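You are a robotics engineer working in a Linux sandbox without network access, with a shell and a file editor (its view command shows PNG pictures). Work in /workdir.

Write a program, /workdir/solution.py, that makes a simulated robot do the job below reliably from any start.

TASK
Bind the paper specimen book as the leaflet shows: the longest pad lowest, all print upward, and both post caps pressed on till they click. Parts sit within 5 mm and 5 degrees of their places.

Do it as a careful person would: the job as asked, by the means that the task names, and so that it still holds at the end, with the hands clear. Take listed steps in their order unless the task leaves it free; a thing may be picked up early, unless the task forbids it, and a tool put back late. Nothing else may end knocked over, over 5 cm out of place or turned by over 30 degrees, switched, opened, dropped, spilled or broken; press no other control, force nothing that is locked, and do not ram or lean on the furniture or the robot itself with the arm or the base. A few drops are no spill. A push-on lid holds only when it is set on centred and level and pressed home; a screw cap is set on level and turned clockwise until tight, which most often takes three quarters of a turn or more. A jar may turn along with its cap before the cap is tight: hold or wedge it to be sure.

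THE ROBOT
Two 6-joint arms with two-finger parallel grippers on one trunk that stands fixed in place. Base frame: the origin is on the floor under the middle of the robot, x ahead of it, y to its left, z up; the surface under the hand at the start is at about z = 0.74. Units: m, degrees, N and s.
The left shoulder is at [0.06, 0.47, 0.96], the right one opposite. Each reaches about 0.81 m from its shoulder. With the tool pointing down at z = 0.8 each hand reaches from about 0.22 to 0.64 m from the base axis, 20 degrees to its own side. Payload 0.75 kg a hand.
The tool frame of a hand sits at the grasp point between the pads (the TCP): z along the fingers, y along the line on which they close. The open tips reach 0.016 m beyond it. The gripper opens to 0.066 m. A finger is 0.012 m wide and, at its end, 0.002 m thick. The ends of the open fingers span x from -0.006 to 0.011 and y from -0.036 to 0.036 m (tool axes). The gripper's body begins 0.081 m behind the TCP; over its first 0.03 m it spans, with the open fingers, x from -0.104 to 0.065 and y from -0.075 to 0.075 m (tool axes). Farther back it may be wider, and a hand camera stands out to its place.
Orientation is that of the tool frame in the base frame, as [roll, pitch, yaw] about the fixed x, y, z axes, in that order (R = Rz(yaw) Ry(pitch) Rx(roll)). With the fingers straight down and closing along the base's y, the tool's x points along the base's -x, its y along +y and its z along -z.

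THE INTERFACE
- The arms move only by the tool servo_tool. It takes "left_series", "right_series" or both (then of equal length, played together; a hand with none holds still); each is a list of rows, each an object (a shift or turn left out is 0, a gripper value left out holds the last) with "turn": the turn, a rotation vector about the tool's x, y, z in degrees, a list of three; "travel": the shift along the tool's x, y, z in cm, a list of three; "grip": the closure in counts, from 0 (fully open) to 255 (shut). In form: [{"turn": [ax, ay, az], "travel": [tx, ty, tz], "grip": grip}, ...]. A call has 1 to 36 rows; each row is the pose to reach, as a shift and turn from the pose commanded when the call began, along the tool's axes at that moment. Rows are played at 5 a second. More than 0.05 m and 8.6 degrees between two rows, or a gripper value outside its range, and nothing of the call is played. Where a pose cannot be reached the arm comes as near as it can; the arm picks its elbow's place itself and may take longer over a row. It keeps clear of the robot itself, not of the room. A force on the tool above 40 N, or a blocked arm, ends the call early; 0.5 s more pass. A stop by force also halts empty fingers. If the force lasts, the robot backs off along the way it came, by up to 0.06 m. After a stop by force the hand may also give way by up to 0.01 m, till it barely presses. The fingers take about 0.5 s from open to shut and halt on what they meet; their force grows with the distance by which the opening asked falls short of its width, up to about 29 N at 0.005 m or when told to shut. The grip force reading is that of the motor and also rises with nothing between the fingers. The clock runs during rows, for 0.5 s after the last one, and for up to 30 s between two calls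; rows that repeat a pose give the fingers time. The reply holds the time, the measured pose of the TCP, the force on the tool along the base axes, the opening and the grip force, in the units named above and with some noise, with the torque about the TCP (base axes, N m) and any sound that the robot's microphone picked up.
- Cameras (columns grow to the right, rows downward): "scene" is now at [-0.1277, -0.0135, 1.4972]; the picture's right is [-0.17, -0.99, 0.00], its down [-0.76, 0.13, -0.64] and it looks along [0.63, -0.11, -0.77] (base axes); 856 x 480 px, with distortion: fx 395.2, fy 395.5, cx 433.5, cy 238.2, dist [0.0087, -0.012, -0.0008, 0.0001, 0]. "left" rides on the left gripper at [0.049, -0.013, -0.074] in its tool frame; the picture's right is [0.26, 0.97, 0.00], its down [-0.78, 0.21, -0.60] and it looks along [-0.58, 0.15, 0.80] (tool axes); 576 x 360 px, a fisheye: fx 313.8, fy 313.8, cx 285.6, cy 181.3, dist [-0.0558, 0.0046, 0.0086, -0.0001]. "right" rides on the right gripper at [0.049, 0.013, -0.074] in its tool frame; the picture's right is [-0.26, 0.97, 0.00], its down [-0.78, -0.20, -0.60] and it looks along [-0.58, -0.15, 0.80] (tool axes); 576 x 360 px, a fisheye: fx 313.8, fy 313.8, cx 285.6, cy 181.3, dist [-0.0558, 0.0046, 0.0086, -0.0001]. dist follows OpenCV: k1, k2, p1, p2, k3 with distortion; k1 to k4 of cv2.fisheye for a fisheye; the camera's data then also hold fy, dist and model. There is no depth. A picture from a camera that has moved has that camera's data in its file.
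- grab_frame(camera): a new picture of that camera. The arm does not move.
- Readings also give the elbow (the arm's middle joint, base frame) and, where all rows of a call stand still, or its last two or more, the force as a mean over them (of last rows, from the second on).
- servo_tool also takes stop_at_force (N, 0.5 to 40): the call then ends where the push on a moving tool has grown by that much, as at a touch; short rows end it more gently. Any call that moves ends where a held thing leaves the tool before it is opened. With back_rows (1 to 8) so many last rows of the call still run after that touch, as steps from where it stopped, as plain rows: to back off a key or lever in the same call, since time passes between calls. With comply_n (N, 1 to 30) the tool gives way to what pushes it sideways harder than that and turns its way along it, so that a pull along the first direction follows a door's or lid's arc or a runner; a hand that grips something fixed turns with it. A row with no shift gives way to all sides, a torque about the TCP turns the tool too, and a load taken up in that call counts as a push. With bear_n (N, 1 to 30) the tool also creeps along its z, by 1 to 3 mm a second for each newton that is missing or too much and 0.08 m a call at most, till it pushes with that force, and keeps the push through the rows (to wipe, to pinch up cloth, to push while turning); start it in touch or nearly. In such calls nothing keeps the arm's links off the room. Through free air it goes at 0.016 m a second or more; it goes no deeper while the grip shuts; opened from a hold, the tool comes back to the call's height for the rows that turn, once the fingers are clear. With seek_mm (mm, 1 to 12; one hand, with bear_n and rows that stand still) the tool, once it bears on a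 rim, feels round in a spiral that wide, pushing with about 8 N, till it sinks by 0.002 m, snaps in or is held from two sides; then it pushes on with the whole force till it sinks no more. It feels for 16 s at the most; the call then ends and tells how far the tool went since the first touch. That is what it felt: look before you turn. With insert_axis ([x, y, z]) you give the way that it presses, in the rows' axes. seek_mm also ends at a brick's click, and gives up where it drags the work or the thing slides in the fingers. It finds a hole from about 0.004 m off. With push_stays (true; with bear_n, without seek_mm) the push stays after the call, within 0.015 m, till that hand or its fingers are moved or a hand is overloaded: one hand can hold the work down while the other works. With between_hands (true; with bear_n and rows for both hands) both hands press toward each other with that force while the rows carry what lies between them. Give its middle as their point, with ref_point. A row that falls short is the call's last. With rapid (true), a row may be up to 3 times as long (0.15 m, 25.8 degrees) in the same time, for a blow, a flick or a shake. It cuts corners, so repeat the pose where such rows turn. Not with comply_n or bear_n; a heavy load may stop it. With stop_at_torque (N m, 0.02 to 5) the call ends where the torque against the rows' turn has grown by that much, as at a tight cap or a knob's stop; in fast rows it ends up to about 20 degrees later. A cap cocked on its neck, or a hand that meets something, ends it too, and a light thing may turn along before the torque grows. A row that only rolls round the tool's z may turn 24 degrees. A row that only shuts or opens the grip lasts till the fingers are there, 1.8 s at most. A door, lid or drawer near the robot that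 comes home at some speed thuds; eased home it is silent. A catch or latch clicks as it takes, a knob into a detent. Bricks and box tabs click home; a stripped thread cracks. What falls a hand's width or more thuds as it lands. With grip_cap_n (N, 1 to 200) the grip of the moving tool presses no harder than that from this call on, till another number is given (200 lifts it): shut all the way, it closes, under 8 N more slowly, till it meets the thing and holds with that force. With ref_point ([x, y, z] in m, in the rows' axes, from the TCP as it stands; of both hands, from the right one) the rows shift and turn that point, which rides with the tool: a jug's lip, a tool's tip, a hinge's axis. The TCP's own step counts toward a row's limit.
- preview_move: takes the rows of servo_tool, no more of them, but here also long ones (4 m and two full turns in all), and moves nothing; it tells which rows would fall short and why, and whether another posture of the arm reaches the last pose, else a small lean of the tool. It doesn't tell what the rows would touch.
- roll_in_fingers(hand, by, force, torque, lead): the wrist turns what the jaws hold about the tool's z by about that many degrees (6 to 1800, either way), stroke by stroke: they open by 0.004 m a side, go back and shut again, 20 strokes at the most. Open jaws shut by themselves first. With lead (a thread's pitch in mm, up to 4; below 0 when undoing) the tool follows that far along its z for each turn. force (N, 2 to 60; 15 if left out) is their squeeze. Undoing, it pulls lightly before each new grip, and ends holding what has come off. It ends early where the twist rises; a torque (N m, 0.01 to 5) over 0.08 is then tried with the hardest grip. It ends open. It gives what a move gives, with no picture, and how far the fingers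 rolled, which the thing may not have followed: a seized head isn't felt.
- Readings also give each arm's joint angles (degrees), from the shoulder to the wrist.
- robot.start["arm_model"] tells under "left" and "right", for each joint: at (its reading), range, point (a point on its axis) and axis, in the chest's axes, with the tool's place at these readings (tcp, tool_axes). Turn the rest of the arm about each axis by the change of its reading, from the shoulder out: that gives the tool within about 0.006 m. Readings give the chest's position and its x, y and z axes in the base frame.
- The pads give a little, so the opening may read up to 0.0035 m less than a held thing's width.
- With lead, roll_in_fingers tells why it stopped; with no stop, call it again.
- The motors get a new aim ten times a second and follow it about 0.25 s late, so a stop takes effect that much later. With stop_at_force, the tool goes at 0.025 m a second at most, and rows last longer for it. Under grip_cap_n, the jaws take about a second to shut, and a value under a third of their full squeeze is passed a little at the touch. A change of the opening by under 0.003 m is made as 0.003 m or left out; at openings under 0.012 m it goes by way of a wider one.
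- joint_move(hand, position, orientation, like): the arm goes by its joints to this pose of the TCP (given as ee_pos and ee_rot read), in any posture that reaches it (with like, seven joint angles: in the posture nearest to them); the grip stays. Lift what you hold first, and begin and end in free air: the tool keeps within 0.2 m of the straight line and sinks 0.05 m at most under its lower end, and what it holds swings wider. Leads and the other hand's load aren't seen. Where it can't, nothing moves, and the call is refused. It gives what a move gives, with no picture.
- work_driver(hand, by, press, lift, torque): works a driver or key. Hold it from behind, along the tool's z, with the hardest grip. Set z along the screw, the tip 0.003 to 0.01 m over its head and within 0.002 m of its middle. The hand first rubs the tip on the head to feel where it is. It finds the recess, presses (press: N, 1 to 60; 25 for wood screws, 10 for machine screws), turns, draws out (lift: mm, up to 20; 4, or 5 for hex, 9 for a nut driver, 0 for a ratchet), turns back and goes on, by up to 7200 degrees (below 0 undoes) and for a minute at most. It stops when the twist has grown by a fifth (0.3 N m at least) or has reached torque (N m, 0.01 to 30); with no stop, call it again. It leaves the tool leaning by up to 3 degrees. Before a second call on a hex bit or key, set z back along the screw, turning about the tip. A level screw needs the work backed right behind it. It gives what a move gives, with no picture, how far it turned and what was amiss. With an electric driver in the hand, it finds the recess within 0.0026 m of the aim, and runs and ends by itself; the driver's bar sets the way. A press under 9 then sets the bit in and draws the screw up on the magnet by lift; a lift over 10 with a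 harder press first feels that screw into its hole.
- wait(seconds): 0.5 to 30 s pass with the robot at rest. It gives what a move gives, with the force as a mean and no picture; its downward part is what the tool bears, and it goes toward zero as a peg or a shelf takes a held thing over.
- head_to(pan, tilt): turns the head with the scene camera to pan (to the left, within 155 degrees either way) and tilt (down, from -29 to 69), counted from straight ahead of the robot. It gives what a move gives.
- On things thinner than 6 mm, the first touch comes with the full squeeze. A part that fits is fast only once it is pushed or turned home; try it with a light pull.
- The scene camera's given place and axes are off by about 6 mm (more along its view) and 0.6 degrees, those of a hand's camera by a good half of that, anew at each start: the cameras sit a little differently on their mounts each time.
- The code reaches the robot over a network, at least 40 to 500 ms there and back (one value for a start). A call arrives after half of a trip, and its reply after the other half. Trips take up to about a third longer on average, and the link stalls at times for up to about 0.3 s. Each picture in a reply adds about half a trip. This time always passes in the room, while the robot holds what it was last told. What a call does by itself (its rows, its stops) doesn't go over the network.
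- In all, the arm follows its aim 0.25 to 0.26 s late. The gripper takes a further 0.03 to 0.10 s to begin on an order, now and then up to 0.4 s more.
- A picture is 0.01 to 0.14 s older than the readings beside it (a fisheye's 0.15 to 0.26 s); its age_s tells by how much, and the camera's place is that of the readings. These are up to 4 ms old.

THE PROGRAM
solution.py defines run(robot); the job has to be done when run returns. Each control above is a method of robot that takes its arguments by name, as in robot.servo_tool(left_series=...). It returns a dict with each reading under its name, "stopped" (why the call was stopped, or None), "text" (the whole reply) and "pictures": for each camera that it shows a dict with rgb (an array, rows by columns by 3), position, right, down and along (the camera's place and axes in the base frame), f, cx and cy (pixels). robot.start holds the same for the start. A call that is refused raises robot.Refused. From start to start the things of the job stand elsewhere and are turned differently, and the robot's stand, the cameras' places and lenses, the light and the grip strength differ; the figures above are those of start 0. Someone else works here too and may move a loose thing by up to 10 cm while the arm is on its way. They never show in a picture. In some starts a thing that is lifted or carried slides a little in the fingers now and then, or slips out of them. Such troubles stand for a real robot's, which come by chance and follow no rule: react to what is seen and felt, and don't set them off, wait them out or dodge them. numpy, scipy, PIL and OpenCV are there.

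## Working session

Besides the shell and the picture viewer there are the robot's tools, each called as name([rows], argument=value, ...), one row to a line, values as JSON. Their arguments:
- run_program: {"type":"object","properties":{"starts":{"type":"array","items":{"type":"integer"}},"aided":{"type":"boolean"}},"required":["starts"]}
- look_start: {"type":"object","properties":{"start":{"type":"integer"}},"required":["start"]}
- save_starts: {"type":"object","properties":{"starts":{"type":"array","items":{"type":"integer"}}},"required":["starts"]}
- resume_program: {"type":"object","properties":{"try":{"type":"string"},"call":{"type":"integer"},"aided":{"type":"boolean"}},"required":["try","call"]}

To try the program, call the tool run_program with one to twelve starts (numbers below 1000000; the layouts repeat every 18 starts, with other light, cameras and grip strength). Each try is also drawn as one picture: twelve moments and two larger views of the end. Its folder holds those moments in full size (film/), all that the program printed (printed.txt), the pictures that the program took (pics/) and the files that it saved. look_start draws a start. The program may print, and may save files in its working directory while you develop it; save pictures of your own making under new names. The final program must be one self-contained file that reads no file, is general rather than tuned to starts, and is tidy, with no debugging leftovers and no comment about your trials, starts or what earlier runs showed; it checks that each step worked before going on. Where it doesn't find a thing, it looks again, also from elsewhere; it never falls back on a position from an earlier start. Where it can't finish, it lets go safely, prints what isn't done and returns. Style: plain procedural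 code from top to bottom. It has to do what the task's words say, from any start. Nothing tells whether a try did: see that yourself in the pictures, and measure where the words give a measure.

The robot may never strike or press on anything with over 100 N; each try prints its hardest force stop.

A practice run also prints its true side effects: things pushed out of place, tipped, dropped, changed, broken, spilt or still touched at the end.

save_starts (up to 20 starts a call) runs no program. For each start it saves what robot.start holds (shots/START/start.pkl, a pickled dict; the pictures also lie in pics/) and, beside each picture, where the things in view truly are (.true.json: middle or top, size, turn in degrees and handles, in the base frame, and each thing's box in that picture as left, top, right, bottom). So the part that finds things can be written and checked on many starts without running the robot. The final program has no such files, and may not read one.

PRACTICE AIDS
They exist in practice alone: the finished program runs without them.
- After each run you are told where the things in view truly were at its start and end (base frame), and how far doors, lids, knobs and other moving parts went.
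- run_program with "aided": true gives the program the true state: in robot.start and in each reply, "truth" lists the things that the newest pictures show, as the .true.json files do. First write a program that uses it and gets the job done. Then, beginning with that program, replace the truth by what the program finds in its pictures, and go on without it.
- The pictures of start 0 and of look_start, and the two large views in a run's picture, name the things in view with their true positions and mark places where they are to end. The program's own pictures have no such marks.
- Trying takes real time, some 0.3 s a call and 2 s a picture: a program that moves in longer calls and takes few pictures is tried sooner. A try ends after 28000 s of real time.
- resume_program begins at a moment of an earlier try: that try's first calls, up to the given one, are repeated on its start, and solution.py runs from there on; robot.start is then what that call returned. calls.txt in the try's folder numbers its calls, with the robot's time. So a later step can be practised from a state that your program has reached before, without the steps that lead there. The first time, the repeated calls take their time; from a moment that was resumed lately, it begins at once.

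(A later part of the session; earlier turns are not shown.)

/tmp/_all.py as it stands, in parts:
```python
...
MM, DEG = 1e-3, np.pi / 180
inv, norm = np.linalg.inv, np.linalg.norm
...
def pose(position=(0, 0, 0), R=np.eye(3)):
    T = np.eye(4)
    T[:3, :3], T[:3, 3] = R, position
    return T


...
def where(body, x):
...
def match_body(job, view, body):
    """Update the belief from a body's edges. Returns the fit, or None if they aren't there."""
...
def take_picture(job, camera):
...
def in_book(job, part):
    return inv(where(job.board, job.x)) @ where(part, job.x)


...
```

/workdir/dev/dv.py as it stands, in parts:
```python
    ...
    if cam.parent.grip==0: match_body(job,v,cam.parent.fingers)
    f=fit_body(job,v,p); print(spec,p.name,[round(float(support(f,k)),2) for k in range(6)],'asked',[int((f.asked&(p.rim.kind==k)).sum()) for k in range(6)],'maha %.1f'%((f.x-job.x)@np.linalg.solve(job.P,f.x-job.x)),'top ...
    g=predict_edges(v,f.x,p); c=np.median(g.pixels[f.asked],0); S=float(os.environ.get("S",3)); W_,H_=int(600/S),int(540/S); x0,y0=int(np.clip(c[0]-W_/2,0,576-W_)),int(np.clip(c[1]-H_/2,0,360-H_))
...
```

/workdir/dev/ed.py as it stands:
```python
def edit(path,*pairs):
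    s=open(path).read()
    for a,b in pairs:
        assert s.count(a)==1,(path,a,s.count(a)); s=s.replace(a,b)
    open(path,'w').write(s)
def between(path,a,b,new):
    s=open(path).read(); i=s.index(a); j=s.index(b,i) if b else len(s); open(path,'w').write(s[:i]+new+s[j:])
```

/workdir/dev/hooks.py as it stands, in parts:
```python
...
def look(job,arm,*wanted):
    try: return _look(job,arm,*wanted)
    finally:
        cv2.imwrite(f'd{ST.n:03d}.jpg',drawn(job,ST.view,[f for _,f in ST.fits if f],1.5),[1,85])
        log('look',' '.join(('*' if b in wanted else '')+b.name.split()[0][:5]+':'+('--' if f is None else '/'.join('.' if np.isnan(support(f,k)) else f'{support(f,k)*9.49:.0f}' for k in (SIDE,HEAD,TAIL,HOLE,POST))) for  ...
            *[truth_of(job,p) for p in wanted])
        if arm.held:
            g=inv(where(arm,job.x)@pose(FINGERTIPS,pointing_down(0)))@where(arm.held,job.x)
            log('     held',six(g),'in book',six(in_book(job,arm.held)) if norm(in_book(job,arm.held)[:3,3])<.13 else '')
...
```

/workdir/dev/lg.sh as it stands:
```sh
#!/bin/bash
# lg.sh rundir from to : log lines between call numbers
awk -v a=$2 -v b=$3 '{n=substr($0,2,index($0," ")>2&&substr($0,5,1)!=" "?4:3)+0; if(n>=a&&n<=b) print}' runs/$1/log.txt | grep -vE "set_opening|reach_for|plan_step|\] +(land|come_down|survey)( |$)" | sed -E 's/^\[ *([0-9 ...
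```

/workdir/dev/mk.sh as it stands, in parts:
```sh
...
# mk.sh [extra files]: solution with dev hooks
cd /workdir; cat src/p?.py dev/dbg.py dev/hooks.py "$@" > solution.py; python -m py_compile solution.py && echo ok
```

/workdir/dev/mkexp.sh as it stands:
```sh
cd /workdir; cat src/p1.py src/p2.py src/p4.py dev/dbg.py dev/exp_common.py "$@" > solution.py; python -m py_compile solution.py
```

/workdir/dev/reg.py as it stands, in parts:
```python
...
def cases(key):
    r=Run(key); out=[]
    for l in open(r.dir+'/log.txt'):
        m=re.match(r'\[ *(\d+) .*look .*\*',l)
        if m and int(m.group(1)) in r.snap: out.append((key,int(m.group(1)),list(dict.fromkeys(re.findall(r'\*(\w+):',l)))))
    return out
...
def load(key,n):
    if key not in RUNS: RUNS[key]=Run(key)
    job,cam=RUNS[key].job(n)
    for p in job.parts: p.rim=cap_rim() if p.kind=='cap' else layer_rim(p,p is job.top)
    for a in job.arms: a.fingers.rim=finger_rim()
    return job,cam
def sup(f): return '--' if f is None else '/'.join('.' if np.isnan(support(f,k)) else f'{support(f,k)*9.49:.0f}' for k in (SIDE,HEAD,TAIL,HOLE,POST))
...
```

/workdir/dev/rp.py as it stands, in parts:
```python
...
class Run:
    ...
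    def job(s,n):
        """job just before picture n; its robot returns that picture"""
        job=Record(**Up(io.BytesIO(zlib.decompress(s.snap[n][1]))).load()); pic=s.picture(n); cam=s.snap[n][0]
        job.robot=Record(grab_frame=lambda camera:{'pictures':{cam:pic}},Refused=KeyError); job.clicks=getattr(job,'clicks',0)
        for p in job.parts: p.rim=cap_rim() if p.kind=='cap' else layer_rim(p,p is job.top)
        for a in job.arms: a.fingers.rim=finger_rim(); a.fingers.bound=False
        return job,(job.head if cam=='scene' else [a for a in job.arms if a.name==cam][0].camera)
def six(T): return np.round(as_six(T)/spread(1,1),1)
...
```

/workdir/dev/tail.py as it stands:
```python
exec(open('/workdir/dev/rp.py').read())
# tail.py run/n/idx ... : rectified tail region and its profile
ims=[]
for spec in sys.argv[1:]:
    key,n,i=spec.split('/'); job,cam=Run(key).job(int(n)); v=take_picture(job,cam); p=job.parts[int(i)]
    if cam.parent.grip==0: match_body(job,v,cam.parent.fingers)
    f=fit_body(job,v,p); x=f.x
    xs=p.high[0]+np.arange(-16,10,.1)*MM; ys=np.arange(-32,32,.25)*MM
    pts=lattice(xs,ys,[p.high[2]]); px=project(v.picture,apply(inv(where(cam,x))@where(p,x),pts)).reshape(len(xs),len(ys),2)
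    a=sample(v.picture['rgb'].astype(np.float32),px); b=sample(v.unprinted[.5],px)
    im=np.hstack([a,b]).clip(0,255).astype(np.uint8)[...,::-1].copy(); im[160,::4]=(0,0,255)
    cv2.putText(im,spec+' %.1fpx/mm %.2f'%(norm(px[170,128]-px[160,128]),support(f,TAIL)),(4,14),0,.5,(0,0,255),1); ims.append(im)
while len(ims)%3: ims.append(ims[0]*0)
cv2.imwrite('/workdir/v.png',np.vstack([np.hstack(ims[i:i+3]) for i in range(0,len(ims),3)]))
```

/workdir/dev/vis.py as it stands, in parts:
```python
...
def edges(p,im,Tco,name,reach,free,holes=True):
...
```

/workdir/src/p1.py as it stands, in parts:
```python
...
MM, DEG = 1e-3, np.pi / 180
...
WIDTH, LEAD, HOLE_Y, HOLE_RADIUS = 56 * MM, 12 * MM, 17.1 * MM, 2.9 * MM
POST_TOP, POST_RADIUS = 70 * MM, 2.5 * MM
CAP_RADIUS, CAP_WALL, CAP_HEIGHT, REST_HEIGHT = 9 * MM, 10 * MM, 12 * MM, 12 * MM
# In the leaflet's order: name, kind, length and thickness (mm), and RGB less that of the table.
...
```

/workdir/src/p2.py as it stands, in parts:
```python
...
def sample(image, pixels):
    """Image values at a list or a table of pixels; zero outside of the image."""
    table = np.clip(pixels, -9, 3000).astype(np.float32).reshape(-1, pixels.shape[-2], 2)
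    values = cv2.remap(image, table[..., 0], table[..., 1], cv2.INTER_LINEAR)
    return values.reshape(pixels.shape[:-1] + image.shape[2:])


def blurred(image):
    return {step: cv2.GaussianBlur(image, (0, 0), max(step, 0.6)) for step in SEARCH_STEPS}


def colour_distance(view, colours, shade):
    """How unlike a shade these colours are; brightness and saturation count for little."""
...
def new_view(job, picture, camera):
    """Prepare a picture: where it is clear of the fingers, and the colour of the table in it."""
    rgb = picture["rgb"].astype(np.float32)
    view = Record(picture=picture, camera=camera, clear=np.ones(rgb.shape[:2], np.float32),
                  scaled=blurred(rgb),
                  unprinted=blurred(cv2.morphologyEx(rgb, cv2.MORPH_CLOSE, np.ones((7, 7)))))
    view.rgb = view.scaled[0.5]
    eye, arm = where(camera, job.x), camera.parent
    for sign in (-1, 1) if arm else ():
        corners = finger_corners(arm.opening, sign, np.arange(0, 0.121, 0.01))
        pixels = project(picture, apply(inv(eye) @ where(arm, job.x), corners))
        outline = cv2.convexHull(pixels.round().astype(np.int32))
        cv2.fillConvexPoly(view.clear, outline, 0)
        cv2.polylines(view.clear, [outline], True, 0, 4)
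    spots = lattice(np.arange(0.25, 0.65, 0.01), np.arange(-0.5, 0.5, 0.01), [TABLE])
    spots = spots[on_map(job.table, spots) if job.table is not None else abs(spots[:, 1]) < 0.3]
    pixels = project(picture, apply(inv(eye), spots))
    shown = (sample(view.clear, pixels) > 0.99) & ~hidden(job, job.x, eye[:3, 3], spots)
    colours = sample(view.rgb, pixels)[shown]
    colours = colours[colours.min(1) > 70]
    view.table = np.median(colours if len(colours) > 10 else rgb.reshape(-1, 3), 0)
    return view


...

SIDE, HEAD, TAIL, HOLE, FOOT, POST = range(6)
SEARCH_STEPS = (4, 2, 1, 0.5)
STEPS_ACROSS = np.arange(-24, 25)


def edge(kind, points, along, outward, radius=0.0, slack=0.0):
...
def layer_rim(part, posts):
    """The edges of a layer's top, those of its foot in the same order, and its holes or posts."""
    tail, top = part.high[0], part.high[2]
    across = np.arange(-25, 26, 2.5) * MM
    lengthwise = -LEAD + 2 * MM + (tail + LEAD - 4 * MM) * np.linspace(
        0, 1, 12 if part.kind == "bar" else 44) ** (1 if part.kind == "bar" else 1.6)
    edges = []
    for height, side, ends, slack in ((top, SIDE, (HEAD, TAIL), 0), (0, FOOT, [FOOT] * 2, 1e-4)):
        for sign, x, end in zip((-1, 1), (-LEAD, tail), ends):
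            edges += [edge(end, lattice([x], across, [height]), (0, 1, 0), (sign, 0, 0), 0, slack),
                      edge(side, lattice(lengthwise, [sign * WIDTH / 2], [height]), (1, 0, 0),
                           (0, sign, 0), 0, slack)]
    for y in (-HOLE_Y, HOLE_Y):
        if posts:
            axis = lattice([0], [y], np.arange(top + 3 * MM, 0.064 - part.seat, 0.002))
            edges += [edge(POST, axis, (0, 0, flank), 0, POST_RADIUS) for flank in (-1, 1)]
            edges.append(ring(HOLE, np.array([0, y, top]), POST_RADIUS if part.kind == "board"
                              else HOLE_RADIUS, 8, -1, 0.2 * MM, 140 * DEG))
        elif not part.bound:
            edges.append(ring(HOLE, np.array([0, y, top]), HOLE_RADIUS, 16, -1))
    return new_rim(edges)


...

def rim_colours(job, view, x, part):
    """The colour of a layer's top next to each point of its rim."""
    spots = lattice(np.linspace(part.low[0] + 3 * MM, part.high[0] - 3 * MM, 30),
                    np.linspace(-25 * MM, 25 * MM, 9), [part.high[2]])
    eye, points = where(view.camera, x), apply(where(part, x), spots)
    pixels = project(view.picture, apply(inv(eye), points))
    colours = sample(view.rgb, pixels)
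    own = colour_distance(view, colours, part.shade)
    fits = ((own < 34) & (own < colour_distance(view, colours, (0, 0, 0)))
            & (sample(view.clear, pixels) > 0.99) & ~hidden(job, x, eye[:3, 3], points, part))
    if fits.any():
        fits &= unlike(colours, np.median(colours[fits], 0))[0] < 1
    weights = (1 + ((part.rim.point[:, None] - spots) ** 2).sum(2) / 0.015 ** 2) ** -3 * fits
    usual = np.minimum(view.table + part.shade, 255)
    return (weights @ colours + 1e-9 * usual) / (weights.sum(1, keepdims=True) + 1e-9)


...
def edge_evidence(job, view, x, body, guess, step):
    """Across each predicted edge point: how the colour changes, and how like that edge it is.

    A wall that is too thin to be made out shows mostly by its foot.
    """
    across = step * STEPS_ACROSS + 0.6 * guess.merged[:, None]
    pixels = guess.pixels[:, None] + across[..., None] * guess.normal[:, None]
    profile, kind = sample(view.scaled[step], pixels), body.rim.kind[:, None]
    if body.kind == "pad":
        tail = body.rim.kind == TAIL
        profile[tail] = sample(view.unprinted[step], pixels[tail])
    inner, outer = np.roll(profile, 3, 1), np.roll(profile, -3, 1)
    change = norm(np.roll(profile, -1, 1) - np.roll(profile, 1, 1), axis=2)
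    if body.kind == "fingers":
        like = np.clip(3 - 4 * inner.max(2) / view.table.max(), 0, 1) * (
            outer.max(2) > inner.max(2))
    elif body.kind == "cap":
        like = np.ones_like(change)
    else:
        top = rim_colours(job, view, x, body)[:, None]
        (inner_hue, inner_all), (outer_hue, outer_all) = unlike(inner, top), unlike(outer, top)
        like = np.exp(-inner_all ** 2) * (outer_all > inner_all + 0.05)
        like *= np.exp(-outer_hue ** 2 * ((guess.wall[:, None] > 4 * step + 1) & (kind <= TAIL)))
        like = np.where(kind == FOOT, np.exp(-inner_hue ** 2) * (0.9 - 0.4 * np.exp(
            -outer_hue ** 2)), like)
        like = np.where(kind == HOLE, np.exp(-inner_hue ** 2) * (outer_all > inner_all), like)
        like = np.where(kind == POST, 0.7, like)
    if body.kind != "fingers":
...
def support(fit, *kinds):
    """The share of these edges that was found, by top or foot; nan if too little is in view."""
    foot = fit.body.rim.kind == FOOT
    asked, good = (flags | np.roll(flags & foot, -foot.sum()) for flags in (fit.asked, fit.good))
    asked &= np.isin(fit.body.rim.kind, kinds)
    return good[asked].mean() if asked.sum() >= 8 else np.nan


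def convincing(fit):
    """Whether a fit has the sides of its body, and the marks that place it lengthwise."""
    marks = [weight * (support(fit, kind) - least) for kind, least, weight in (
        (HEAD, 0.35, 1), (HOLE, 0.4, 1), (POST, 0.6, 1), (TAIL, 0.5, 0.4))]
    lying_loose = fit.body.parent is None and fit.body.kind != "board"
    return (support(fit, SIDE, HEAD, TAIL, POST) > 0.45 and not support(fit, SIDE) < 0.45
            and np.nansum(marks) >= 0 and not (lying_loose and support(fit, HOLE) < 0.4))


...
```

```bash
cd /workdir; export OMP_NUM_THREADS=1 OPENBLAS_NUM_THREADS=1; cp -r src src_r17; cat > dev/flatreg.py <<'E'
exec(open('/workdir/dev/reg.py').read().split("def one")[0])
# first look after each layer is bound: how far from flat it is found; held looks: spread of the pose in the hand
def one(c):
    key,n,names=c; job,cam=load(key,n); arm=cam.parent
    W=[[p for p in job.parts if p.name.startswith(k)][0] for k in names]; p=W[0]
    if not(p.bound and p.kind!='board' and arm.held is None and job.P[p.slot[4],p.slot[4]]>(1.9*DEG)**2): return None
    v=take_picture(job,cam); match_body(job,v,arm.fingers); f=match_body(job,v,p)
    return key,n,p.name,sup(f),six(pose((0,0,-p.seat))@in_book(job,p))
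if __name__=='__main__':
    C=[c for k in sys.argv[1:] for c in cases(k) if not(k=='17:5' and 270<c[1])]
    with mp.Pool(2) as P: R=[r for r in P.map(one,C,4) if r]
    A=np.array([r[4] for r in R]); print(len(R),'mean',A.mean(0),'sd',A.std(0))
    for r in R:
        if r[3]=='--' or abs(r[4][2])>1 or norm(r[4][3:5])>1.3: print(*r)
E
R17="17:2 17:4 17:5 17:7 17:8 17:10 17:11 17:12 17:14 17:15 17:16 17:17"; echo $R17 > /tmp/R17
python dev/flatreg.py $R17; (time N=12 python dev/reg.py p $R17 >/tmp/r0.txt) 2>&1 | grep real; cp /tmp/reg_new.pkl /tmp/reg_ref.pkl; grep -c was /tmp/r0.txt; grep -v was /tmp/r0.txt
```

```text
88 mean [ 0.    0.    0.71 -0.01  0.39  0.01] sd [0.   0.   0.6  0.43 0.79 0.11]
17:2 138 pink pad 9/9/9/9/9 [-0.   0.   1.2 -0.3  1.1  0.1]
17:2 434 spine bar 9/9/9/9/. [-0.   0.  -0.1  0.   1.5  0.1]
17:4 349 spine bar 9/9/9/9/. [ 0.  -0.   0.5 -0.5  1.3  0.1]
17:5 88 pink pad 9/9/9/9/8 [-0.  -0.   1.5  0.5  1.1  0.1]
17:5 120 blue pad 9/9/7/9/9 [ 0.  -0.   1.3  0.3 -0.5 -0.4]
17:5 178 yellow pad 9/8/9/9/8 [ 0.  -0.   1.4  0.   1.6  0. ]
17:5 268 orange pad 9/9/6/9/9 [ 0.  -0.   1.6  0.3 -0.5  0.1]
17:8 48 green pad 9/9/9/9/9 [-0.   0.   1.1 -0.3 -0.1  0.1]
17:8 76 pink pad 9/9/9/9/9 [-0.   0.   1.8  0.2  1.3  0.1]
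17:8 105 blue pad 9/9/8/9/8 [ 0.   0.   1.4  0.3 -0.1  0.1]
17:10 293 spine bar 9/9/9/9/. [ 0.  -0.  -0.1  0.1  1.4 -0.1]
17:11 105 pink pad 9/7/9/9/7 [-0.  -0.   1.4 -0.4  1.  -0. ]
17:11 207 orange pad 9/9/4/9/9 [-0.  -0.   1.2 -0.4 -0.3 -0.1]
17:11 261 white pad 8/9/9/9/9 [0.  0.  1.2 0.5 1.8 0.2]
17:11 334 front cover 9/9/9/9/8 [ 0.   0.   1.3 -0.6 -0.2  0. ]
17:11 360 spine bar 9/9/9/9/. [-0.   0.   0.7  0.1  1.5  0.1]
17:12 49 green pad 9/9/9/9/9 [-0.  -0.   1.4 -0.3  0.5  0.2]
17:12 76 pink pad 9/9/9/9/8 [-0.   0.   1.7  0.1  0.8 -0. ]
17:12 160 yellow pad 9/9/9/9/9 [-0.   0.   1.9  0.6  1.1  0.1]
17:12 183 orange pad 9/9/2/9/9 [ 0.   0.   1.2  0.6 -0.6 -0. ]
17:12 228 white pad 8/9/9/9/9 [-0.  -0.   1.3  0.4  1.7  0. ]
17:14 177 yellow pad 9/9/9/9/9 [-0.  -0.   0.4 -0.3  1.4  0.2]
17:14 245 white pad 8/9/9/9/9 [ 0.  -0.   0.7 -0.3  2.   0.1]
17:14 297 spine bar 9/9/9/9/. [-0.  -0.  -0.   0.   1.7 -0. ]
17:15 111 pink pad 9/9/9/9/8 [-0.  -0.   1.3  0.3  0.9 -0.1]
17:15 261 white pad 9/9/9/9/9 [ 0.  -0.   0.8  0.5  2.4  0.1]
17:16 284 white pad 8/9/9/9/6 [-0.  -0.  -0.  -0.1  1.5 -0. ]
17:16 358 spine bar 9/9/9/9/. [-0.  -0.   0.8 -0.2  2.5  0.2]
17:17 96 green pad 9/9/9/9/9 [ 0.   0.   2.1 -0.3  0.9 -0. ]
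17:17 126 pink pad 9/7/9/9/8 [-0.  -0.   2.2 -0.5  0.9  0.1]
17:17 172 blue pad 9/9/9/9/9 [ 0.   0.   1.8 -0.4 -0.5  0. ]
17:17 196 yellow pad 8/9/9/9/8 [0.  0.  1.4 1.  0.7 0.1]
17:17 256 orange pad 9/9/2/9/9 [ 0.   0.   1.4  1.1 -0.7  0. ]
17:17 391 white pad 8/9/9/9/9 [ 0.  -0.   1.4  1.1  1.4  0. ]
17:17 462 spine bar 9/9/9/9/. [-0.   0.   0.9  0.1  1.8 -0.1]
real	2m43.783s
171
perturb 0 right 579 none 8 WRONG 4
perturb 1 right 586 none 3 WRONG 2
perturb 2 right 370 none 217 WRONG 4
perturb 3 right 443 none 142 WRONG 6
perturb 4 right 580 none 10 WRONG 1
perturb 5 right 341 none 244 WRONG 6
17:2 61 green  [-16   0   0] 9/./././. 14.6
17:2 536 secon  [-16   0   0] 5/./././. 3.6
17:2 563 spine b [-4.  1. -4.] ./9/././. 5.7
17:2 563 spine b [13. 14. -4.] ./9/././. 14.4
17:4 271 orang b [-43.   2.  -8.] 6/./././. 45.7
17:4 311 white b [-16   0   0] 5/././5/5 12.1
17:4 385 secon  [7 0 0] 8/./././. 1.6
17:4 385 secon  [-7  0  0] 8/./././. 1.8
17:7 324 first  [16  0  0] 5/./././. 13.1
17:7 326 first  [-16   0   0] 5/./././. 9.8
17:10 206 orang b [ 8. -3. -4.] 9/1/./8/. 17.9
17:10 244 front  [7 0 0] 5/./9/8/. 5.7
993 fits
```

```bash
cd /workdir; export OMP_NUM_THREADS=1 OPENBLAS_NUM_THREADS=1; python - <<'E'
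exec(open('dev/ed.py').read())
edit('src/p1.py',
("POST_TOP, POST_RADIUS = 70 * MM, 2.5 * MM\n","POST_TOP, POST_RADIUS, PRINT_FROM_TAIL = 70 * MM, 2.5 * MM, 3.4 * MM\n"))
edit('src/p2.py',
("SIDE, HEAD, TAIL, HOLE, FOOT, POST = range(6)","SIDE, HEAD, TAIL, PRINT, HOLE, FOOT, POST = range(7)"),
('''    for y in (-HOLE_Y, HOLE_Y):
        if posts:''','''    if part.kind == "pad":
        edges[2]["kind"][:] = PRINT
        edges[2]["point"][:, 0] -= PRINT_FROM_TAIL
    for y in (-HOLE_Y, HOLE_Y):
        if posts:'''),
('''    if body.kind == "pad":
        tail = body.rim.kind == TAIL
''','''    if body.kind == "pad" and step > CLOSE_FROM:
        tail = body.rim.kind == PRINT
'''),
("STEPS_ACROSS = np.arange(-24, 25)\n","STEPS_ACROSS = np.arange(-24, 25)\nimport os; CLOSE_FROM=float(os.environ.get('CF',9))\n"),
('''    marks = [weight * (support(fit, kind) - least) for kind, least, weight in (
        (HEAD, 0.35, 1), (HOLE, 0.4, 1), (POST, 0.6, 1), (TAIL, 0.5, 0.4))]''','''    marks = [weight * (support(fit, kind) - least) for kind, least, weight in (
        (HEAD, 0.35, 1), (HOLE, 0.4, 1), (POST, 0.6, 1), (TAIL, 0.5, 0.4), (PRINT, 0.5, 0.4))]'''),
("support(fit, SIDE, HEAD, TAIL, POST) > 0.45","support(fit, SIDE, HEAD, TAIL, PRINT, POST) > 0.45"))
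for f in ('dev/reg.py','dev/hooks.py'):
    s=open(f).read(); s=s.replace("np.isnan(support(f,k))","np.isnan(support(f,*k))").replace("{support(f,k)*9.49:.0f}' for k in (SIDE,HEAD,TAIL,HOLE,POST)","{support(f,*k)*9.49:.0f}' for k in ([SIDE],[HEAD],[TAIL,PRINT],[HOLE],[POST])"); open(f,'w').write(s)
E
sed -i 's/support(f,TAIL)/support(f,PRINT)/; s/b=sample(v.unprinted\[.5\],px)/b=a*0/' dev/tail.py
for cf in 9 1; do CF=$cf python dev/flatreg.py $(cat /tmp/R17) | head -30; done
```

```text
88 mean [ 0.    0.    0.65 -0.02  0.03 -0.  ] sd [0.   0.   0.58 0.41 0.62 0.11]
17:2 288 yellow pad 9/9/8/9/9 [-0.   0.   0.9 -0.4  1.4 -0. ]
17:2 434 spine bar 9/9/9/9/. [-0.   0.  -0.1  0.   1.5  0.1]
17:4 349 spine bar 9/9/9/9/. [ 0.  -0.   0.5 -0.5  1.3  0.1]
17:5 88 pink pad 9/9/5/9/9 [ 0.  -0.   1.2  0.6 -0.1  0.1]
17:5 120 blue pad 9/9/9/9/9 [ 0.  -0.   1.4  0.3 -0.1 -0.4]
17:5 178 yellow pad 9/9/9/9/8 [ 0.  -0.   1.3  0.   0.2  0. ]
17:5 268 orange pad 9/9/9/9/9 [ 0.  -0.   1.8  0.3  0.4  0. ]
17:8 76 pink pad 9/9/7/9/9 [0.  0.  1.5 0.1 0.3 0.1]
17:8 105 blue pad 9/9/9/9/8 [0.  0.  1.5 0.3 0.4 0. ]
17:10 293 spine bar 9/9/9/9/. [ 0.  -0.  -0.1  0.1  1.4 -0.1]
17:11 105 pink pad 9/6/9/9/8 [-0.  -0.   1.1 -0.3 -0.  -0. ]
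17:11 207 orange pad 9/9/9/9/8 [-0.  -0.   1.3 -0.5 -0.1 -0.1]
17:11 261 white pad 9/9/9/9/9 [ 0.  -0.   1.4  0.1 -0.1  0.1]
17:11 334 front cover 9/9/9/9/8 [ 0.   0.   1.3 -0.6 -0.2  0. ]
17:11 360 spine bar 9/9/9/9/. [-0.   0.   0.7  0.1  1.5  0.1]
17:12 49 green pad 9/9/7/9/9 [-0.  -0.   1.1 -0.2 -0.4  0.2]
17:12 76 pink pad 9/9/8/9/9 [-0.   0.   1.4  0.1 -0.3 -0.1]
17:12 135 blue pad 9/9/9/9/9 [-0.  -0.   1.1 -0.3 -0.  -0. ]
17:12 160 yellow pad 9/9/9/9/9 [ 0.   0.   1.7  0.7 -0.2  0.1]
17:12 183 orange pad 9/9/9/9/9 [ 0.   0.   1.3  0.3 -0.2 -0. ]
17:12 228 white pad 9/9/9/9/8 [-0.  -0.   1.3  0.1 -0.5 -0.1]
17:14 297 spine bar 9/9/9/9/. [-0.  -0.  -0.   0.   1.7 -0. ]
17:15 159 blue pad 9/9/9/9/9 [-0.  -0.   1.1  0.3 -0.1  0.1]
17:16 358 spine bar 9/9/9/9/. [-0.  -0.   0.8 -0.2  2.5  0.2]
17:17 96 green pad 9/9/7/9/9 [ 0.   0.   1.9 -0.3  0.  -0. ]
17:17 126 pink pad 9/7/9/9/9 [ 0.  -0.   2.  -0.4 -0.1  0.1]
17:17 172 blue pad 9/9/9/9/9 [ 0.   0.   1.8 -0.4 -0.2  0. ]
17:17 196 yellow pad 8/9/8/9/9 [0.  0.  1.3 1.1 0.5 0. ]
17:17 256 orange pad 9/9/9/9/9 [ 0.   0.   1.4  1.  -0.5  0. ]
88 mean [ 0.    0.    0.66 -0.02  0.04 -0.  ] sd [0.   0.   0.58 0.41 0.61 0.11]
17:2 288 yellow pad 9/9/8/9/9 [-0.   0.   0.9 -0.4  1.4 -0. ]
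17:2 434 spine bar 9/9/9/9/. [-0.   0.  -0.1  0.   1.5  0.1]
17:4 349 spine bar 9/9/9/9/. [ 0.  -0.   0.5 -0.5  1.3  0.1]
17:5 88 pink pad 9/9/5/9/9 [ 0.  -0.   1.2  0.6 -0.1  0.1]
17:5 120 blue pad 9/9/9/9/9 [ 0.  -0.   1.4  0.3 -0.1 -0.4]
17:5 178 yellow pad 9/9/9/9/8 [ 0.  -0.   1.3  0.   0.2  0. ]
17:5 268 orange pad 9/9/9/9/9 [ 0.  -0.   1.8  0.3  0.4  0. ]
17:8 76 pink pad 9/9/7/9/9 [0.  0.  1.5 0.1 0.3 0.1]
17:8 105 blue pad 9/9/9/9/8 [0.  0.  1.5 0.3 0.4 0. ]
17:10 293 spine bar 9/9/9/9/. [ 0.  -0.  -0.1  0.1  1.4 -0.1]
17:11 105 pink pad 9/6/9/9/8 [-0.  -0.   1.1 -0.3 -0.  -0. ]
17:11 207 orange pad 9/9/9/9/8 [-0.  -0.   1.3 -0.5 -0.1 -0.1]
17:11 261 white pad 9/9/9/9/9 [ 0.  -0.   1.4  0.1 -0.1  0.1]
17:11 334 front cover 9/9/9/9/8 [ 0.   0.   1.3 -0.6 -0.2  0. ]
17:11 360 spine bar 9/9/9/9/. [-0.   0.   0.7  0.1  1.5  0.1]
17:12 49 green pad 9/9/7/9/9 [-0.  -0.   1.1 -0.2 -0.4  0.2]
17:12 76 pink pad 9/9/8/9/9 [-0.   0.   1.4  0.1 -0.3 -0.1]
17:12 135 blue pad 9/9/9/9/9 [-0.  -0.   1.1 -0.3 -0.  -0. ]
17:12 160 yellow pad 9/9/9/9/9 [ 0.   0.   1.7  0.7 -0.2  0.1]
17:12 183 orange pad 9/9/9/9/9 [ 0.   0.   1.3  0.3 -0.2 -0. ]
17:12 228 white pad 9/9/9/9/8 [-0.  -0.   1.3  0.1 -0.5 -0.1]
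17:14 297 spine bar 9/9/9/9/. [-0.  -0.  -0.   0.   1.7 -0. ]
17:15 159 blue pad 9/9/9/9/9 [-0.  -0.   1.1  0.3 -0.1  0.1]
17:16 358 spine bar 9/9/9/9/. [-0.  -0.   0.8 -0.2  2.5  0.2]
17:17 96 green pad 9/9/8/9/9 [ 0.   0.   1.9 -0.3  0.  -0. ]
17:17 126 pink pad 9/7/9/9/8 [ 0.  -0.   2.  -0.4 -0.1  0.1]
17:17 172 blue pad 9/9/9/9/9 [ 0.   0.   1.8 -0.4 -0.2  0. ]
17:17 196 yellow pad 8/9/8/9/9 [0.  0.  1.3 1.1 0.5 0.1]
17:17 256 orange pad 9/9/9/9/9 [ 0.   0.   1.4  1.  -0.5  0. ]
```

```bash
cd /workdir; export OMP_NUM_THREADS=1 OPENBLAS_NUM_THREADS=1; python - <<'E'
exec(open('dev/ed.py').read())
edit('src/p2.py',
('''    if body.kind == "pad" and step > CLOSE_FROM:
        tail = body.rim.kind == PRINT
        profile[tail] = sample(view.unprinted[step], pixels[tail])
''',''),
("import os; CLOSE_FROM=float(os.environ.get('CF',9))\n",""),
('''def blurred(image):
    return {step: cv2.GaussianBlur(image, (0, 0), max(step, 0.6)) for step in SEARCH_STEPS}


''' if 0 else '''                  scaled=blurred(rgb),
                  unprinted=blurred(cv2.morphologyEx(rgb, cv2.MORPH_CLOSE, np.ones((7, 7)))))
''' if 0 else "STEPS_ACROSS = np","STEPS_ACROSS = np"))
E
grep -n "blurred\|unprinted" src/*.py; (time N=30 python dev/reg.py p $(cat /tmp/R17) >/tmp/r1.txt) 2>&1 | grep real; grep -c was /tmp/r1.txt; grep -v was /tmp/r1.txt;  grep -e '-- was' -e 'was --' /tmp/r1.txt
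```

```text
src/p2.py:28:def blurred(image):
src/p2.py:68:                  scaled=blurred(rgb),
src/p2.py:69:                  unprinted=blurred(cv2.morphologyEx(rgb, cv2.MORPH_CLOSE, np.ones((7, 7)))))
real	2m29.197s
107
perturb 0 right 571 none 9 WRONG 21
perturb 1 right 586 none 6 WRONG 9
perturb 2 right 371 none 210 WRONG 20
perturb 3 right 371 none 203 WRONG 27
perturb 4 right 578 none 11 WRONG 12
perturb 5 right 330 none 255 WRONG 16
17:2 61 green  [-16   0   0] 9/./././. 14.6
17:2 78 green  [-7  0  0] 9/./7/./. 11.6
17:2 78 green  [-16   0   0] 9/./7/./. 11.7
17:2 78 green  [-3.  2. -1.] 9/./7/./. 11.6
17:2 78 green  [-16.  11.  -3.] 9/./7/./. 11.7
17:2 80 green  [-7  0  0] 9/./7/./. 11.6
17:2 80 green  [-16   0   0] 9/./7/./. 11.6
17:2 241 yello  [7 0 0] 9/./9/./. 3.3
17:2 241 yello  [-16   0   0] 9/./5/./. 11.0
17:2 241 yello  [ 8. -5. -2.] 9/./9/./. 3.3
17:2 249 yello  [7 0 0] 9/./9/./. 3.4
17:2 249 yello  [16  0  0] 9/./9/./. 3.4
17:2 249 yello  [-16   0   0] 9/./5/./. 11.1
17:2 251 yello  [7 0 0] 9/./9/./. 3.3
17:2 251 yello  [16  0  0] 9/./9/./. 3.3
17:2 251 yello  [-16   0   0] 9/./5/./. 11.0
17:2 251 yello  [-2.  1.  5.] 9/./9/./. 3.3
17:2 536 secon  [-16   0   0] 5/./././. 3.6
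17:2 563 spine b [-4.  1. -4.] ./9/././. 5.7
17:2 563 spine b [13. 14. -4.] ./9/././. 14.4
17:4 25 green  [-34.   0.   9.] 9/./5/./. 11.8
17:4 27 green  [-7  0  0] 9/./6/./. 11.3
17:4 27 green  [-16   0   0] 9/./6/./. 11.4
17:4 27 green  [-16.  13.  -2.] 9/./6/./. 11.4
17:4 69 pink   [3. 1. 8.] 9/./6/./. 10.7
17:4 71 pink   [-16   0   0] 9/./5/./. 10.7
17:4 200 orang  [16  0  0] 9/./9/./. 4.0
17:4 271 orang b [-43.   2.  -8.] 6/./././. 45.6
17:4 311 white b [-16   0   0] 5/././5/5 12.1
17:4 385 secon  [7 0 0] 8/./././. 1.6
993 fits
17:4 414 spine bar  bound -- was -- moved 0.0
17:5 126 yellow pad   -- was -- moved 0.0
17:5 138 yellow pad   9/./7/./. was -- moved 0.8
17:5 204 orange pad   -- was -- moved 0.0
17:5 386 white pad   -- was -- moved 0.0
17:8 113 yellow pad   9/./9/./. was -- moved 0.8
17:8 125 yellow pad   9/./8/./. was -- moved 0.7
17:8 135 yellow pad   -- was 9/./8/./. moved 1.9
17:8 137 yellow pad   9/./8/./. was -- moved 0.7
17:8 149 yellow pad   9/./6/./. was -- moved 0.8
17:8 161 yellow pad   9/./9/./. was -- moved 0.6
17:8 183 yellow pad   9/./9/./. was -- moved 3.7
17:8 195 yellow pad   9/./7/./. was -- moved 0.8
17:8 207 yellow pad   9/./9/./. was -- moved 0.7
17:11 72 pink pad   -- was -- moved 0.0
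17:16 424 spine bar  bound -- was -- moved 0.0
17:17 47 green pad   -- was -- moved 0.0
17:17 84 back board  bound -- was -- moved 0.1
```

```bash
cd /workdir; export OMP_NUM_THREADS=1 OPENBLAS_NUM_THREADS=1; sed -n 1,80p src/p2.py | grep -n "def new_view" ; python - <<'E'
exec(open('dev/ed.py').read())
edit('src/p2.py',
('''    inner, outer = np.roll(profile, 3, 1), np.roll(profile, -3, 1)
''','''    printed = body.rim.kind == PRINT
    if step > CLOSE_FROM and printed.any():
        profile[printed] = sample(view.unprinted[step], pixels[printed])
    inner, outer = np.roll(profile, 3, 1), np.roll(profile, -3, 1)
    if PLAIN and step <= 1 and printed.any():
        deep = pixels[printed] - (2.4 * MM * guess.gain[:, None] * guess.normal)[printed, None]
        deep = sample(view.scaled[step], deep)
        darker = (deep.sum(2) < inner[printed].sum(2)) & (2.4 * MM * guess.gain[printed, None] > 3 * step)
        inner[printed] = np.where(darker[..., None], deep, inner[printed])
'''),
("STEPS_ACROSS = np.arange(-24, 25)\n","STEPS_ACROSS = np.arange(-24, 25)\nimport os; CLOSE_FROM=float(os.environ.get('CF',9)); PLAIN=int(os.environ.get('PL',0))\n"))
E
for v in "1 0" "1 1" "9 1"; do set -- $v; echo CF $1 PL $2; CF=$1 PL=$2 N=14 python dev/reg.py p 17:2 17:4 17:5 17:8 >/tmp/r1.txt; grep -c was /tmp/r1.txt; grep -v was /tmp/r1.txt;  grep -e '-- was' /tmp/r1.txt; done
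```

```text
64:def new_view(job, picture, camera):
CF 1 PL 0
39
perturb 0 right 173 none 1 WRONG 12
perturb 1 right 181 none 2 WRONG 3
perturb 2 right 116 none 57 WRONG 13
perturb 3 right 123 none 54 WRONG 9
perturb 4 right 178 none 2 WRONG 6
perturb 5 right 109 none 70 WRONG 7
17:2 61 green  [-16   0   0] 9/./././. 14.6
17:2 249 yello  [7 0 0] 9/./9/./. 3.4
17:2 249 yello  [16  0  0] 9/./9/./. 3.4
17:2 249 yello  [-6. 17. -2.] 9/./9/./. 3.4
17:2 251 yello  [7 0 0] 9/./9/./. 3.3
17:2 251 yello  [16  0  0] 9/./9/./. 3.3
17:2 536 secon  [-16   0   0] 5/./././. 3.6
17:2 563 spine b [-4.  1. -4.] ./9/././. 5.7
17:2 563 spine b [13. 14. -4.] ./9/././. 14.4
17:4 71 pink   [-16   0   0] 9/./5/./. 10.7
17:4 271 orang b [-43.   2.  -8.] 6/./././. 45.6
17:4 311 white b [-16   0   0] 5/././5/5 12.1
17:4 385 secon  [7 0 0] 8/./././. 1.6
17:4 385 secon  [-7  0  0] 8/./././. 1.8
289 fits
17:4 414 spine bar  bound -- was -- moved 0.0
17:5 126 yellow pad   -- was -- moved 0.0
17:5 204 orange pad   -- was -- moved 0.0
17:5 386 white pad   -- was -- moved 0.0
17:8 111 yellow pad   -- was 9/./8/./. moved 6.8
17:8 135 yellow pad   -- was 9/./8/./. moved 1.9
17:8 171 yellow pad   -- was 9/./6/./. moved 1.1
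17:8 183 yellow pad   -- was -- moved 0.0
CF 1 PL 1
37
perturb 0 right 189 none 1 WRONG 1
perturb 1 right 189 none 1 WRONG 1
perturb 2 right 135 none 56 WRONG 0
perturb 3 right 131 none 55 WRONG 5
perturb 4 right 188 none 2 WRONG 1
perturb 5 right 119 none 70 WRONG 2
17:2 61 green  [-16   0   0] 9/./././. 14.6
17:2 536 secon  [-16   0   0] 5/./././. 3.6
17:2 563 spine b [-4.  1. -4.] ./9/././. 5.7
17:2 563 spine b [13. 14. -4.] ./9/././. 14.4
17:4 71 pink   [-16   0   0] 9/./5/./. 10.7
17:4 271 orang b [-43.   2.  -8.] 6/./././. 45.6
17:4 311 white b [-16   0   0] 5/././5/5 12.1
17:4 385 secon  [7 0 0] 8/./././. 1.6
17:4 385 secon  [-7  0  0] 8/./././. 1.8
17:5 214 orang  [-16   0   0] 9/./5/./. 10.4
289 fits
17:4 414 spine bar  bound -- was -- moved 0.0
17:5 204 orange pad   -- was -- moved 0.0
17:5 386 white pad   -- was -- moved 0.0
CF 9 PL 1
35
perturb 0 right 185 none 5 WRONG 1
perturb 1 right 183 none 3 WRONG 5
perturb 2 right 124 none 66 WRONG 1
perturb 3 right 102 none 75 WRONG 14
perturb 4 right 184 none 4 WRONG 3
perturb 5 right 113 none 72 WRONG 6
17:2 61 green  [-16   0   0] 9/./././. 14.6
17:2 78 green  [-7  0  0] 9/./7/./. 11.7
17:2 78 green  [-16   0   0] 9/./7/./. 11.7
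17:2 78 green  [-3.  2. -1.] 9/./7/./. 11.6
17:2 78 green  [-16.  11.  -3.] 9/./7/./. 11.7
17:2 80 green  [-7  0  0] 9/./7/./. 11.6
17:2 80 green  [-16   0   0] 9/./7/./. 11.6
17:2 241 yello  [-16   0   0] 9/./5/./. 11.0
17:2 249 yello  [-16   0   0] 9/./5/./. 11.1
17:2 251 yello  [-16   0   0] 9/./5/./. 11.0
17:2 536 secon  [-16   0   0] 5/./././. 3.6
17:2 563 spine b [-4.  1. -4.] ./9/././. 5.7
17:2 563 spine b [13. 14. -4.] ./9/././. 14.4
17:4 25 green  [-34.   0.   9.] 9/./5/./. 11.8
289 fits
17:4 414 spine bar  bound -- was -- moved 0.0
17:5 204 orange pad   -- was -- moved 0.0
17:5 386 white pad   -- was -- moved 0.0
```

```bash
cd /workdir; export OMP_NUM_THREADS=1 OPENBLAS_NUM_THREADS=1; python - <<'E'
exec(open('dev/ed.py').read())
between('src/p2.py','''    printed = body.rim.kind == PRINT
''','''    change = norm(np.roll(profile, -1''','''    inner, outer = np.roll(profile, 3, 1), np.roll(profile, -3, 1)
    if body.kind == "pad":
        printed, image = body.rim.kind == PRINT, (view.unprinted if step > 1 else view.scaled)[step]
        depth = np.maximum(2.4 * MM * guess.gain, 3 * step)[:, None, None] * guess.normal[:, None]
        line = profile[printed] = sample(image, pixels[printed])
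        inner[printed] = np.minimum(np.roll(line, 3, 1), sample(image, (pixels - depth)[printed]))
        outer[printed] = np.roll(line, -3, 1)
''')
edit('src/p2.py',
("import os; CLOSE_FROM=float(os.environ.get('CF',9)); PLAIN=int(os.environ.get('PL',0))\n","import os; TT=float(os.environ.get('TT',0))\n"),
('''    A wall that is too thin to be made out shows mostly by its foot.
''','''    A wall that is too thin to be made out shows mostly by its foot. A pad's printed line has
    plain paper before it; from afar it is taken together with the lettering.
'''),
("def rim_colours(job, view, x, part):","def rim_colours(job, view, x, part, step):"),
("(own < colour_distance(view, colours, (0, 0, 0)))","((step <= TT) | (own < colour_distance(view, colours, (0, 0, 0))))"),
("rim_colours(job, view, x, body)[","rim_colours(job, view, x, body, step)["))
s=open('dev/dv.py').read().replace("rim_colours(job,v,job.x,p)","rim_colours(job,v,job.x,p,.5)").replace("range(6)","range(7)"); open('dev/dv.py','w').write(s)
E
for v in 0 0.5 1 4; do echo TT $v; TT=$v N=6 python dev/reg.py p 17:2 17:4 17:5 17:8 17:12 >/tmp/r1.txt; grep -c was /tmp/r1.txt; grep -v was /tmp/r1.txt | grep -e perturb -e white;  grep -e '-- was' /tmp/r1.txt; grep "white.*was" /tmp/r1.txt | cut -d' ' -f1,2,6,7 | tr '\n' ';'; echo; done
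```

```text
TT 0
42
perturb 0 right 235 none 2 WRONG 1
perturb 1 right 236 none 1 WRONG 1
perturb 2 right 162 none 75 WRONG 1
perturb 3 right 167 none 65 WRONG 6
perturb 4 right 234 none 3 WRONG 1
perturb 5 right 142 none 94 WRONG 2
17:4 414 spine bar  bound -- was -- moved 0.0
17:5 204 orange pad   -- was -- moved 0.0
17:5 386 white pad   -- was -- moved 0.0
17:5 386  --;17:12 206  9/9/9/9/.;17:12 243 bound 9/7/./9/6;
TT 0.5
61
perturb 0 right 224 none 6 WRONG 2
perturb 1 right 227 none 1 WRONG 4
perturb 2 right 148 none 83 WRONG 1
perturb 3 right 160 none 63 WRONG 9
perturb 4 right 224 none 6 WRONG 2
perturb 5 right 135 none 95 WRONG 2
17:2 78 green pad   -- was 9/./9/./. moved 4.0
17:4 27 green pad   -- was 9/./9/./. moved 0.9
17:4 414 spine bar  bound -- was -- moved 0.0
17:5 204 orange pad   -- was -- moved 0.0
17:5 386 white pad   -- was -- moved 0.0
17:8 111 yellow pad   -- was 9/./8/./. moved 6.8
17:8 123 yellow pad   -- was 9/./9/./. moved 1.2
17:8 159 yellow pad   -- was 9/./5/./. moved 0.8
17:8 205 yellow pad   -- was 9/./8/./. moved 0.5
17:5 386  --;17:12 206  9/9/9/9/.;
TT 1
61
perturb 0 right 224 none 6 WRONG 1
perturb 1 right 227 none 2 WRONG 2
perturb 2 right 145 none 83 WRONG 3
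perturb 3 right 159 none 65 WRONG 7
perturb 4 right 222 none 7 WRONG 2
perturb 5 right 134 none 95 WRONG 2
17:2 78 green pad   -- was 9/./9/./. moved 4.0
17:4 27 green pad   -- was 9/./9/./. moved 0.9
17:4 414 spine bar  bound -- was -- moved 0.0
17:5 204 orange pad   -- was -- moved 0.0
17:5 386 white pad   -- was -- moved 0.0
17:8 111 yellow pad   -- was 9/./8/./. moved 6.8
17:8 123 yellow pad   -- was 9/./9/./. moved 1.2
17:8 183 yellow pad   -- was -- moved 0.0
17:8 193 yellow pad   -- was 9/./9/./. moved 1.2
17:8 205 yellow pad   -- was 9/./8/./. moved 0.5
17:5 386  --;17:12 206  9/9/9/9/.;
TT 4
61
perturb 0 right 221 none 9 WRONG 1
perturb 1 right 226 none 3 WRONG 2
perturb 2 right 134 none 95 WRONG 2
perturb 3 right 147 none 77 WRONG 7
perturb 4 right 222 none 7 WRONG 2
perturb 5 right 128 none 100 WRONG 3
17:2 78 green pad   -- was 9/./9/./. moved 4.0
17:4 27 green pad   -- was 9/./9/./. moved 0.9
17:4 414 spine bar  bound -- was -- moved 0.0
17:5 204 orange pad   -- was -- moved 0.0
17:5 386 white pad   -- was -- moved 0.0
17:8 111 yellow pad   -- was 9/./8/./. moved 6.8
17:8 123 yellow pad   -- was 9/./9/./. moved 1.2
17:8 183 yellow pad   -- was -- moved 0.0
17:8 193 yellow pad   -- was 9/./9/./. moved 1.2
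17:8 205 yellow pad   -- was 9/./8/./. moved 0.5
17:5 386  --;17:12 206  9/9/9/9/.;
```

```bash
cd /workdir; export OMP_NUM_THREADS=1 OPENBLAS_NUM_THREADS=1; python - <<'E'
exec(open('dev/ed.py').read())
edit('src/p2.py',
("import os; TT=float(os.environ.get('TT',0))\n",""),
("def rim_colours(job, view, x, part, step):","def rim_colours(job, view, x, part):"),
("((step <= TT) | (own < colour_distance(view, colours, (0, 0, 0))))","(own < colour_distance(view, colours, (0, 0, 0)))"),
("rim_colours(job, view, x, body, step)[","rim_colours(job, view, x, body)["))
s=open('dev/dv.py').read().replace("rim_colours(job,v,job.x,p,.5)","rim_colours(job,v,job.x,p)"); open('dev/dv.py','w').write(s)
E
dev/lg.sh 017_start4 350 450 200 | grep -v recover
```

```text
351 found back[ 1.1 -1.9 0.4] yaw-1 first[-3.2 2.1 0. ] yaw-86 secon[-5.7 1.1 0. ] yaw13
351 PLAN first cap right ('bind', 0, 60, 0) None
351 take right first cap ('bind', 0, 60, 0)
354 look finge:9/./././. *first:9/./././. err[ 1.1 -0.4 0. ] yaw-86 ttilt0
356 look finge:9/./././. *first:9/./././. err[ 1.3 -0.4 0. ] yaw-87 ttilt0
358 . 6 (0.288,-0.263,0.7409,-130) F [-2.4, -2.5, 14.3] op 0.0658 
359 . 6 (0.288,-0.263,0.7408,-130) F [-6.5, -6.0, 13.8] op 0.0656 
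359 landed [ 0.5 -1.9 -2.2] rot [-0.2 1.3 0.2] F [-6.5, -6.0, 13.8]
362 opening 0.0172 21.3
363 fit_cap right
365 look *first:9/./././. *spine:8/7/9/9/. err[ 1.6 -0.5 0.6] yaw-27 ttilt0 err[ 0.4 -0.3 0.6] yaw-0 ttilt0
365 held [ 0.4 -0.1 -2.3 0. -1.3 0.1] in book [ 11.4 -18.4 92.1 0.1 -0.2 -0.2]
367 look *first:9/./././. spine:7/9/./9/. err[ 1.2 -0.1 0.5] yaw-27 ttilt1
367 held [ 0.3 -0.1 -2.2 0. -1.2 0.1] in book [ 2.7 -18.5 76.1 0.2 -0.8 -0.3]
373 landed [-0.4 0.4 -4.1] rot [-0.1 0.5 -0.5] F [-1.4, -0.9, -0.3]
374 look *first:9/./././. spine:9/9/./9/. err[ 1. -0.2 1.5] yaw-27 ttilt1
374 held [ 0.3 -0.1 -2.2 0. -1.3 0.1] in book [ -0.1 -16.7 66.1 0.1 0.3 0.5]
375 TEXT heard: snap
375 . 9 (0.392,-0.301,0.8034,-162) F [-1.7, -0.8, 19.1] op 0.0172 {'bear_n': 15}
376 opening 0.0298 0.0
379 opening 0.066 0.1
381 found back[-0.2 -3.2 0.4] yaw-0 secon[-5.6 1.2 0. ] yaw13
381 PLAN second cap right ('bind', 0, 180, 0) None
381 take right second cap ('bind', 0, 180, 0)
385 look finge:9/./././. *secon:8/./././. orang:9/./8/./. err[ 2.9 -0.1 -0. ] yaw13 ttilt0
387 look finge:9/./././. *secon:8/./././. err[ 2.5 -0. -0. ] yaw13 ttilt0
391 landed [-0.4 -1.2 -2.8] rot [-0.3 -0.4 -0. ] F [0.0, 1.5, 1.2]
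393 opening 0.0172 22.4
394 fit_cap right
397 look *secon:9/./././. *spine:9/5/./9/. err[ 0.8 -0.3 1.2] yaw-167 ttilt0 err[ 0.2 -0.1 0.6] yaw1 ttilt0
397 held [ 1.2 -0.1 -2.9 -0.1 0. -0.1] in book [11.4 14. 89.8 0.1 0. 0.4]
399 look *secon:9/./././. spine:./8/././. err[ 0.2 -0.3 1.3] yaw-168 ttilt1
399 held [ 1.2 -0.1 -2.8 -0.1 -0. -0.1] in book [ 2.5 17.9 74.9 0.2 -1.1 0.1]
401 landed [-1.2 -0.8 -3.8] rot [ 0.4 0.5 -0.2] F [-5.8, -2.7, -2.8]
402 look *secon:9/./././. spine:./9/././. err[ 0.3 -0.5 0.5] yaw-168 ttilt1
402 held [ 1.2 -0.1 -2.8 -0.1 -0.1 -0.1] in book [-1.1 16.6 66.1 -0.3 0.4 0.7]
403 . 9 (0.383,-0.266,0.8029,-163) F [-1.8, -0.3, 21.6] op 0.0166 {'bear_n': 15}
404 . 9 (0.384,-0.265,0.8029,-163) F [-3.9, -1.8, 25.6] op 0.0166 {'bear_n': 22}
405 TEXT stopped in row 5 (right hand): the force on the tool passed its limit at 43 N (the readings are from after the stop); the commanded pose is now the measured one
405 . 9 (0.385,-0.265,0.8032,-163) F [1.4, 0.5, 4.9] op 0.0166 {'bear_n': 30}
406 opening 0.0302 0.0
406 SETBACK the right arm was stopped: stopped in row 5 (right hand): the force on the tool passed its limit at 43 N (the readings are from after the stop); the commanded pose is now the measured one
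407 opening 0.0656 0.2
411 found back[6.3 1.8 0. ] yaw2
411 press_home right second cap
414 match_anew () spine bar
414 look finge:9/./././. *spine:-- *spine:-- *spine:-- *spine:-- *spine:./7/././. front:9/./9/./. white:8/9/9/./. err[0.4 1. 0.3] yaw-0 ttilt0
415 opening 0.0 16.6
419 landed [1.2 0. 0.4] rot [-0. 0. -0.6] F [-3.5, -0.1, 6.2]
420 TEXT heard: snap
420 . 9 (0.392,-0.281,0.8167,-157) F [-4.1, -1.8, 18.9] op 0.0 {'bear_n': 15}
423 opening 0.066 0.1
424 END cpu 65
```

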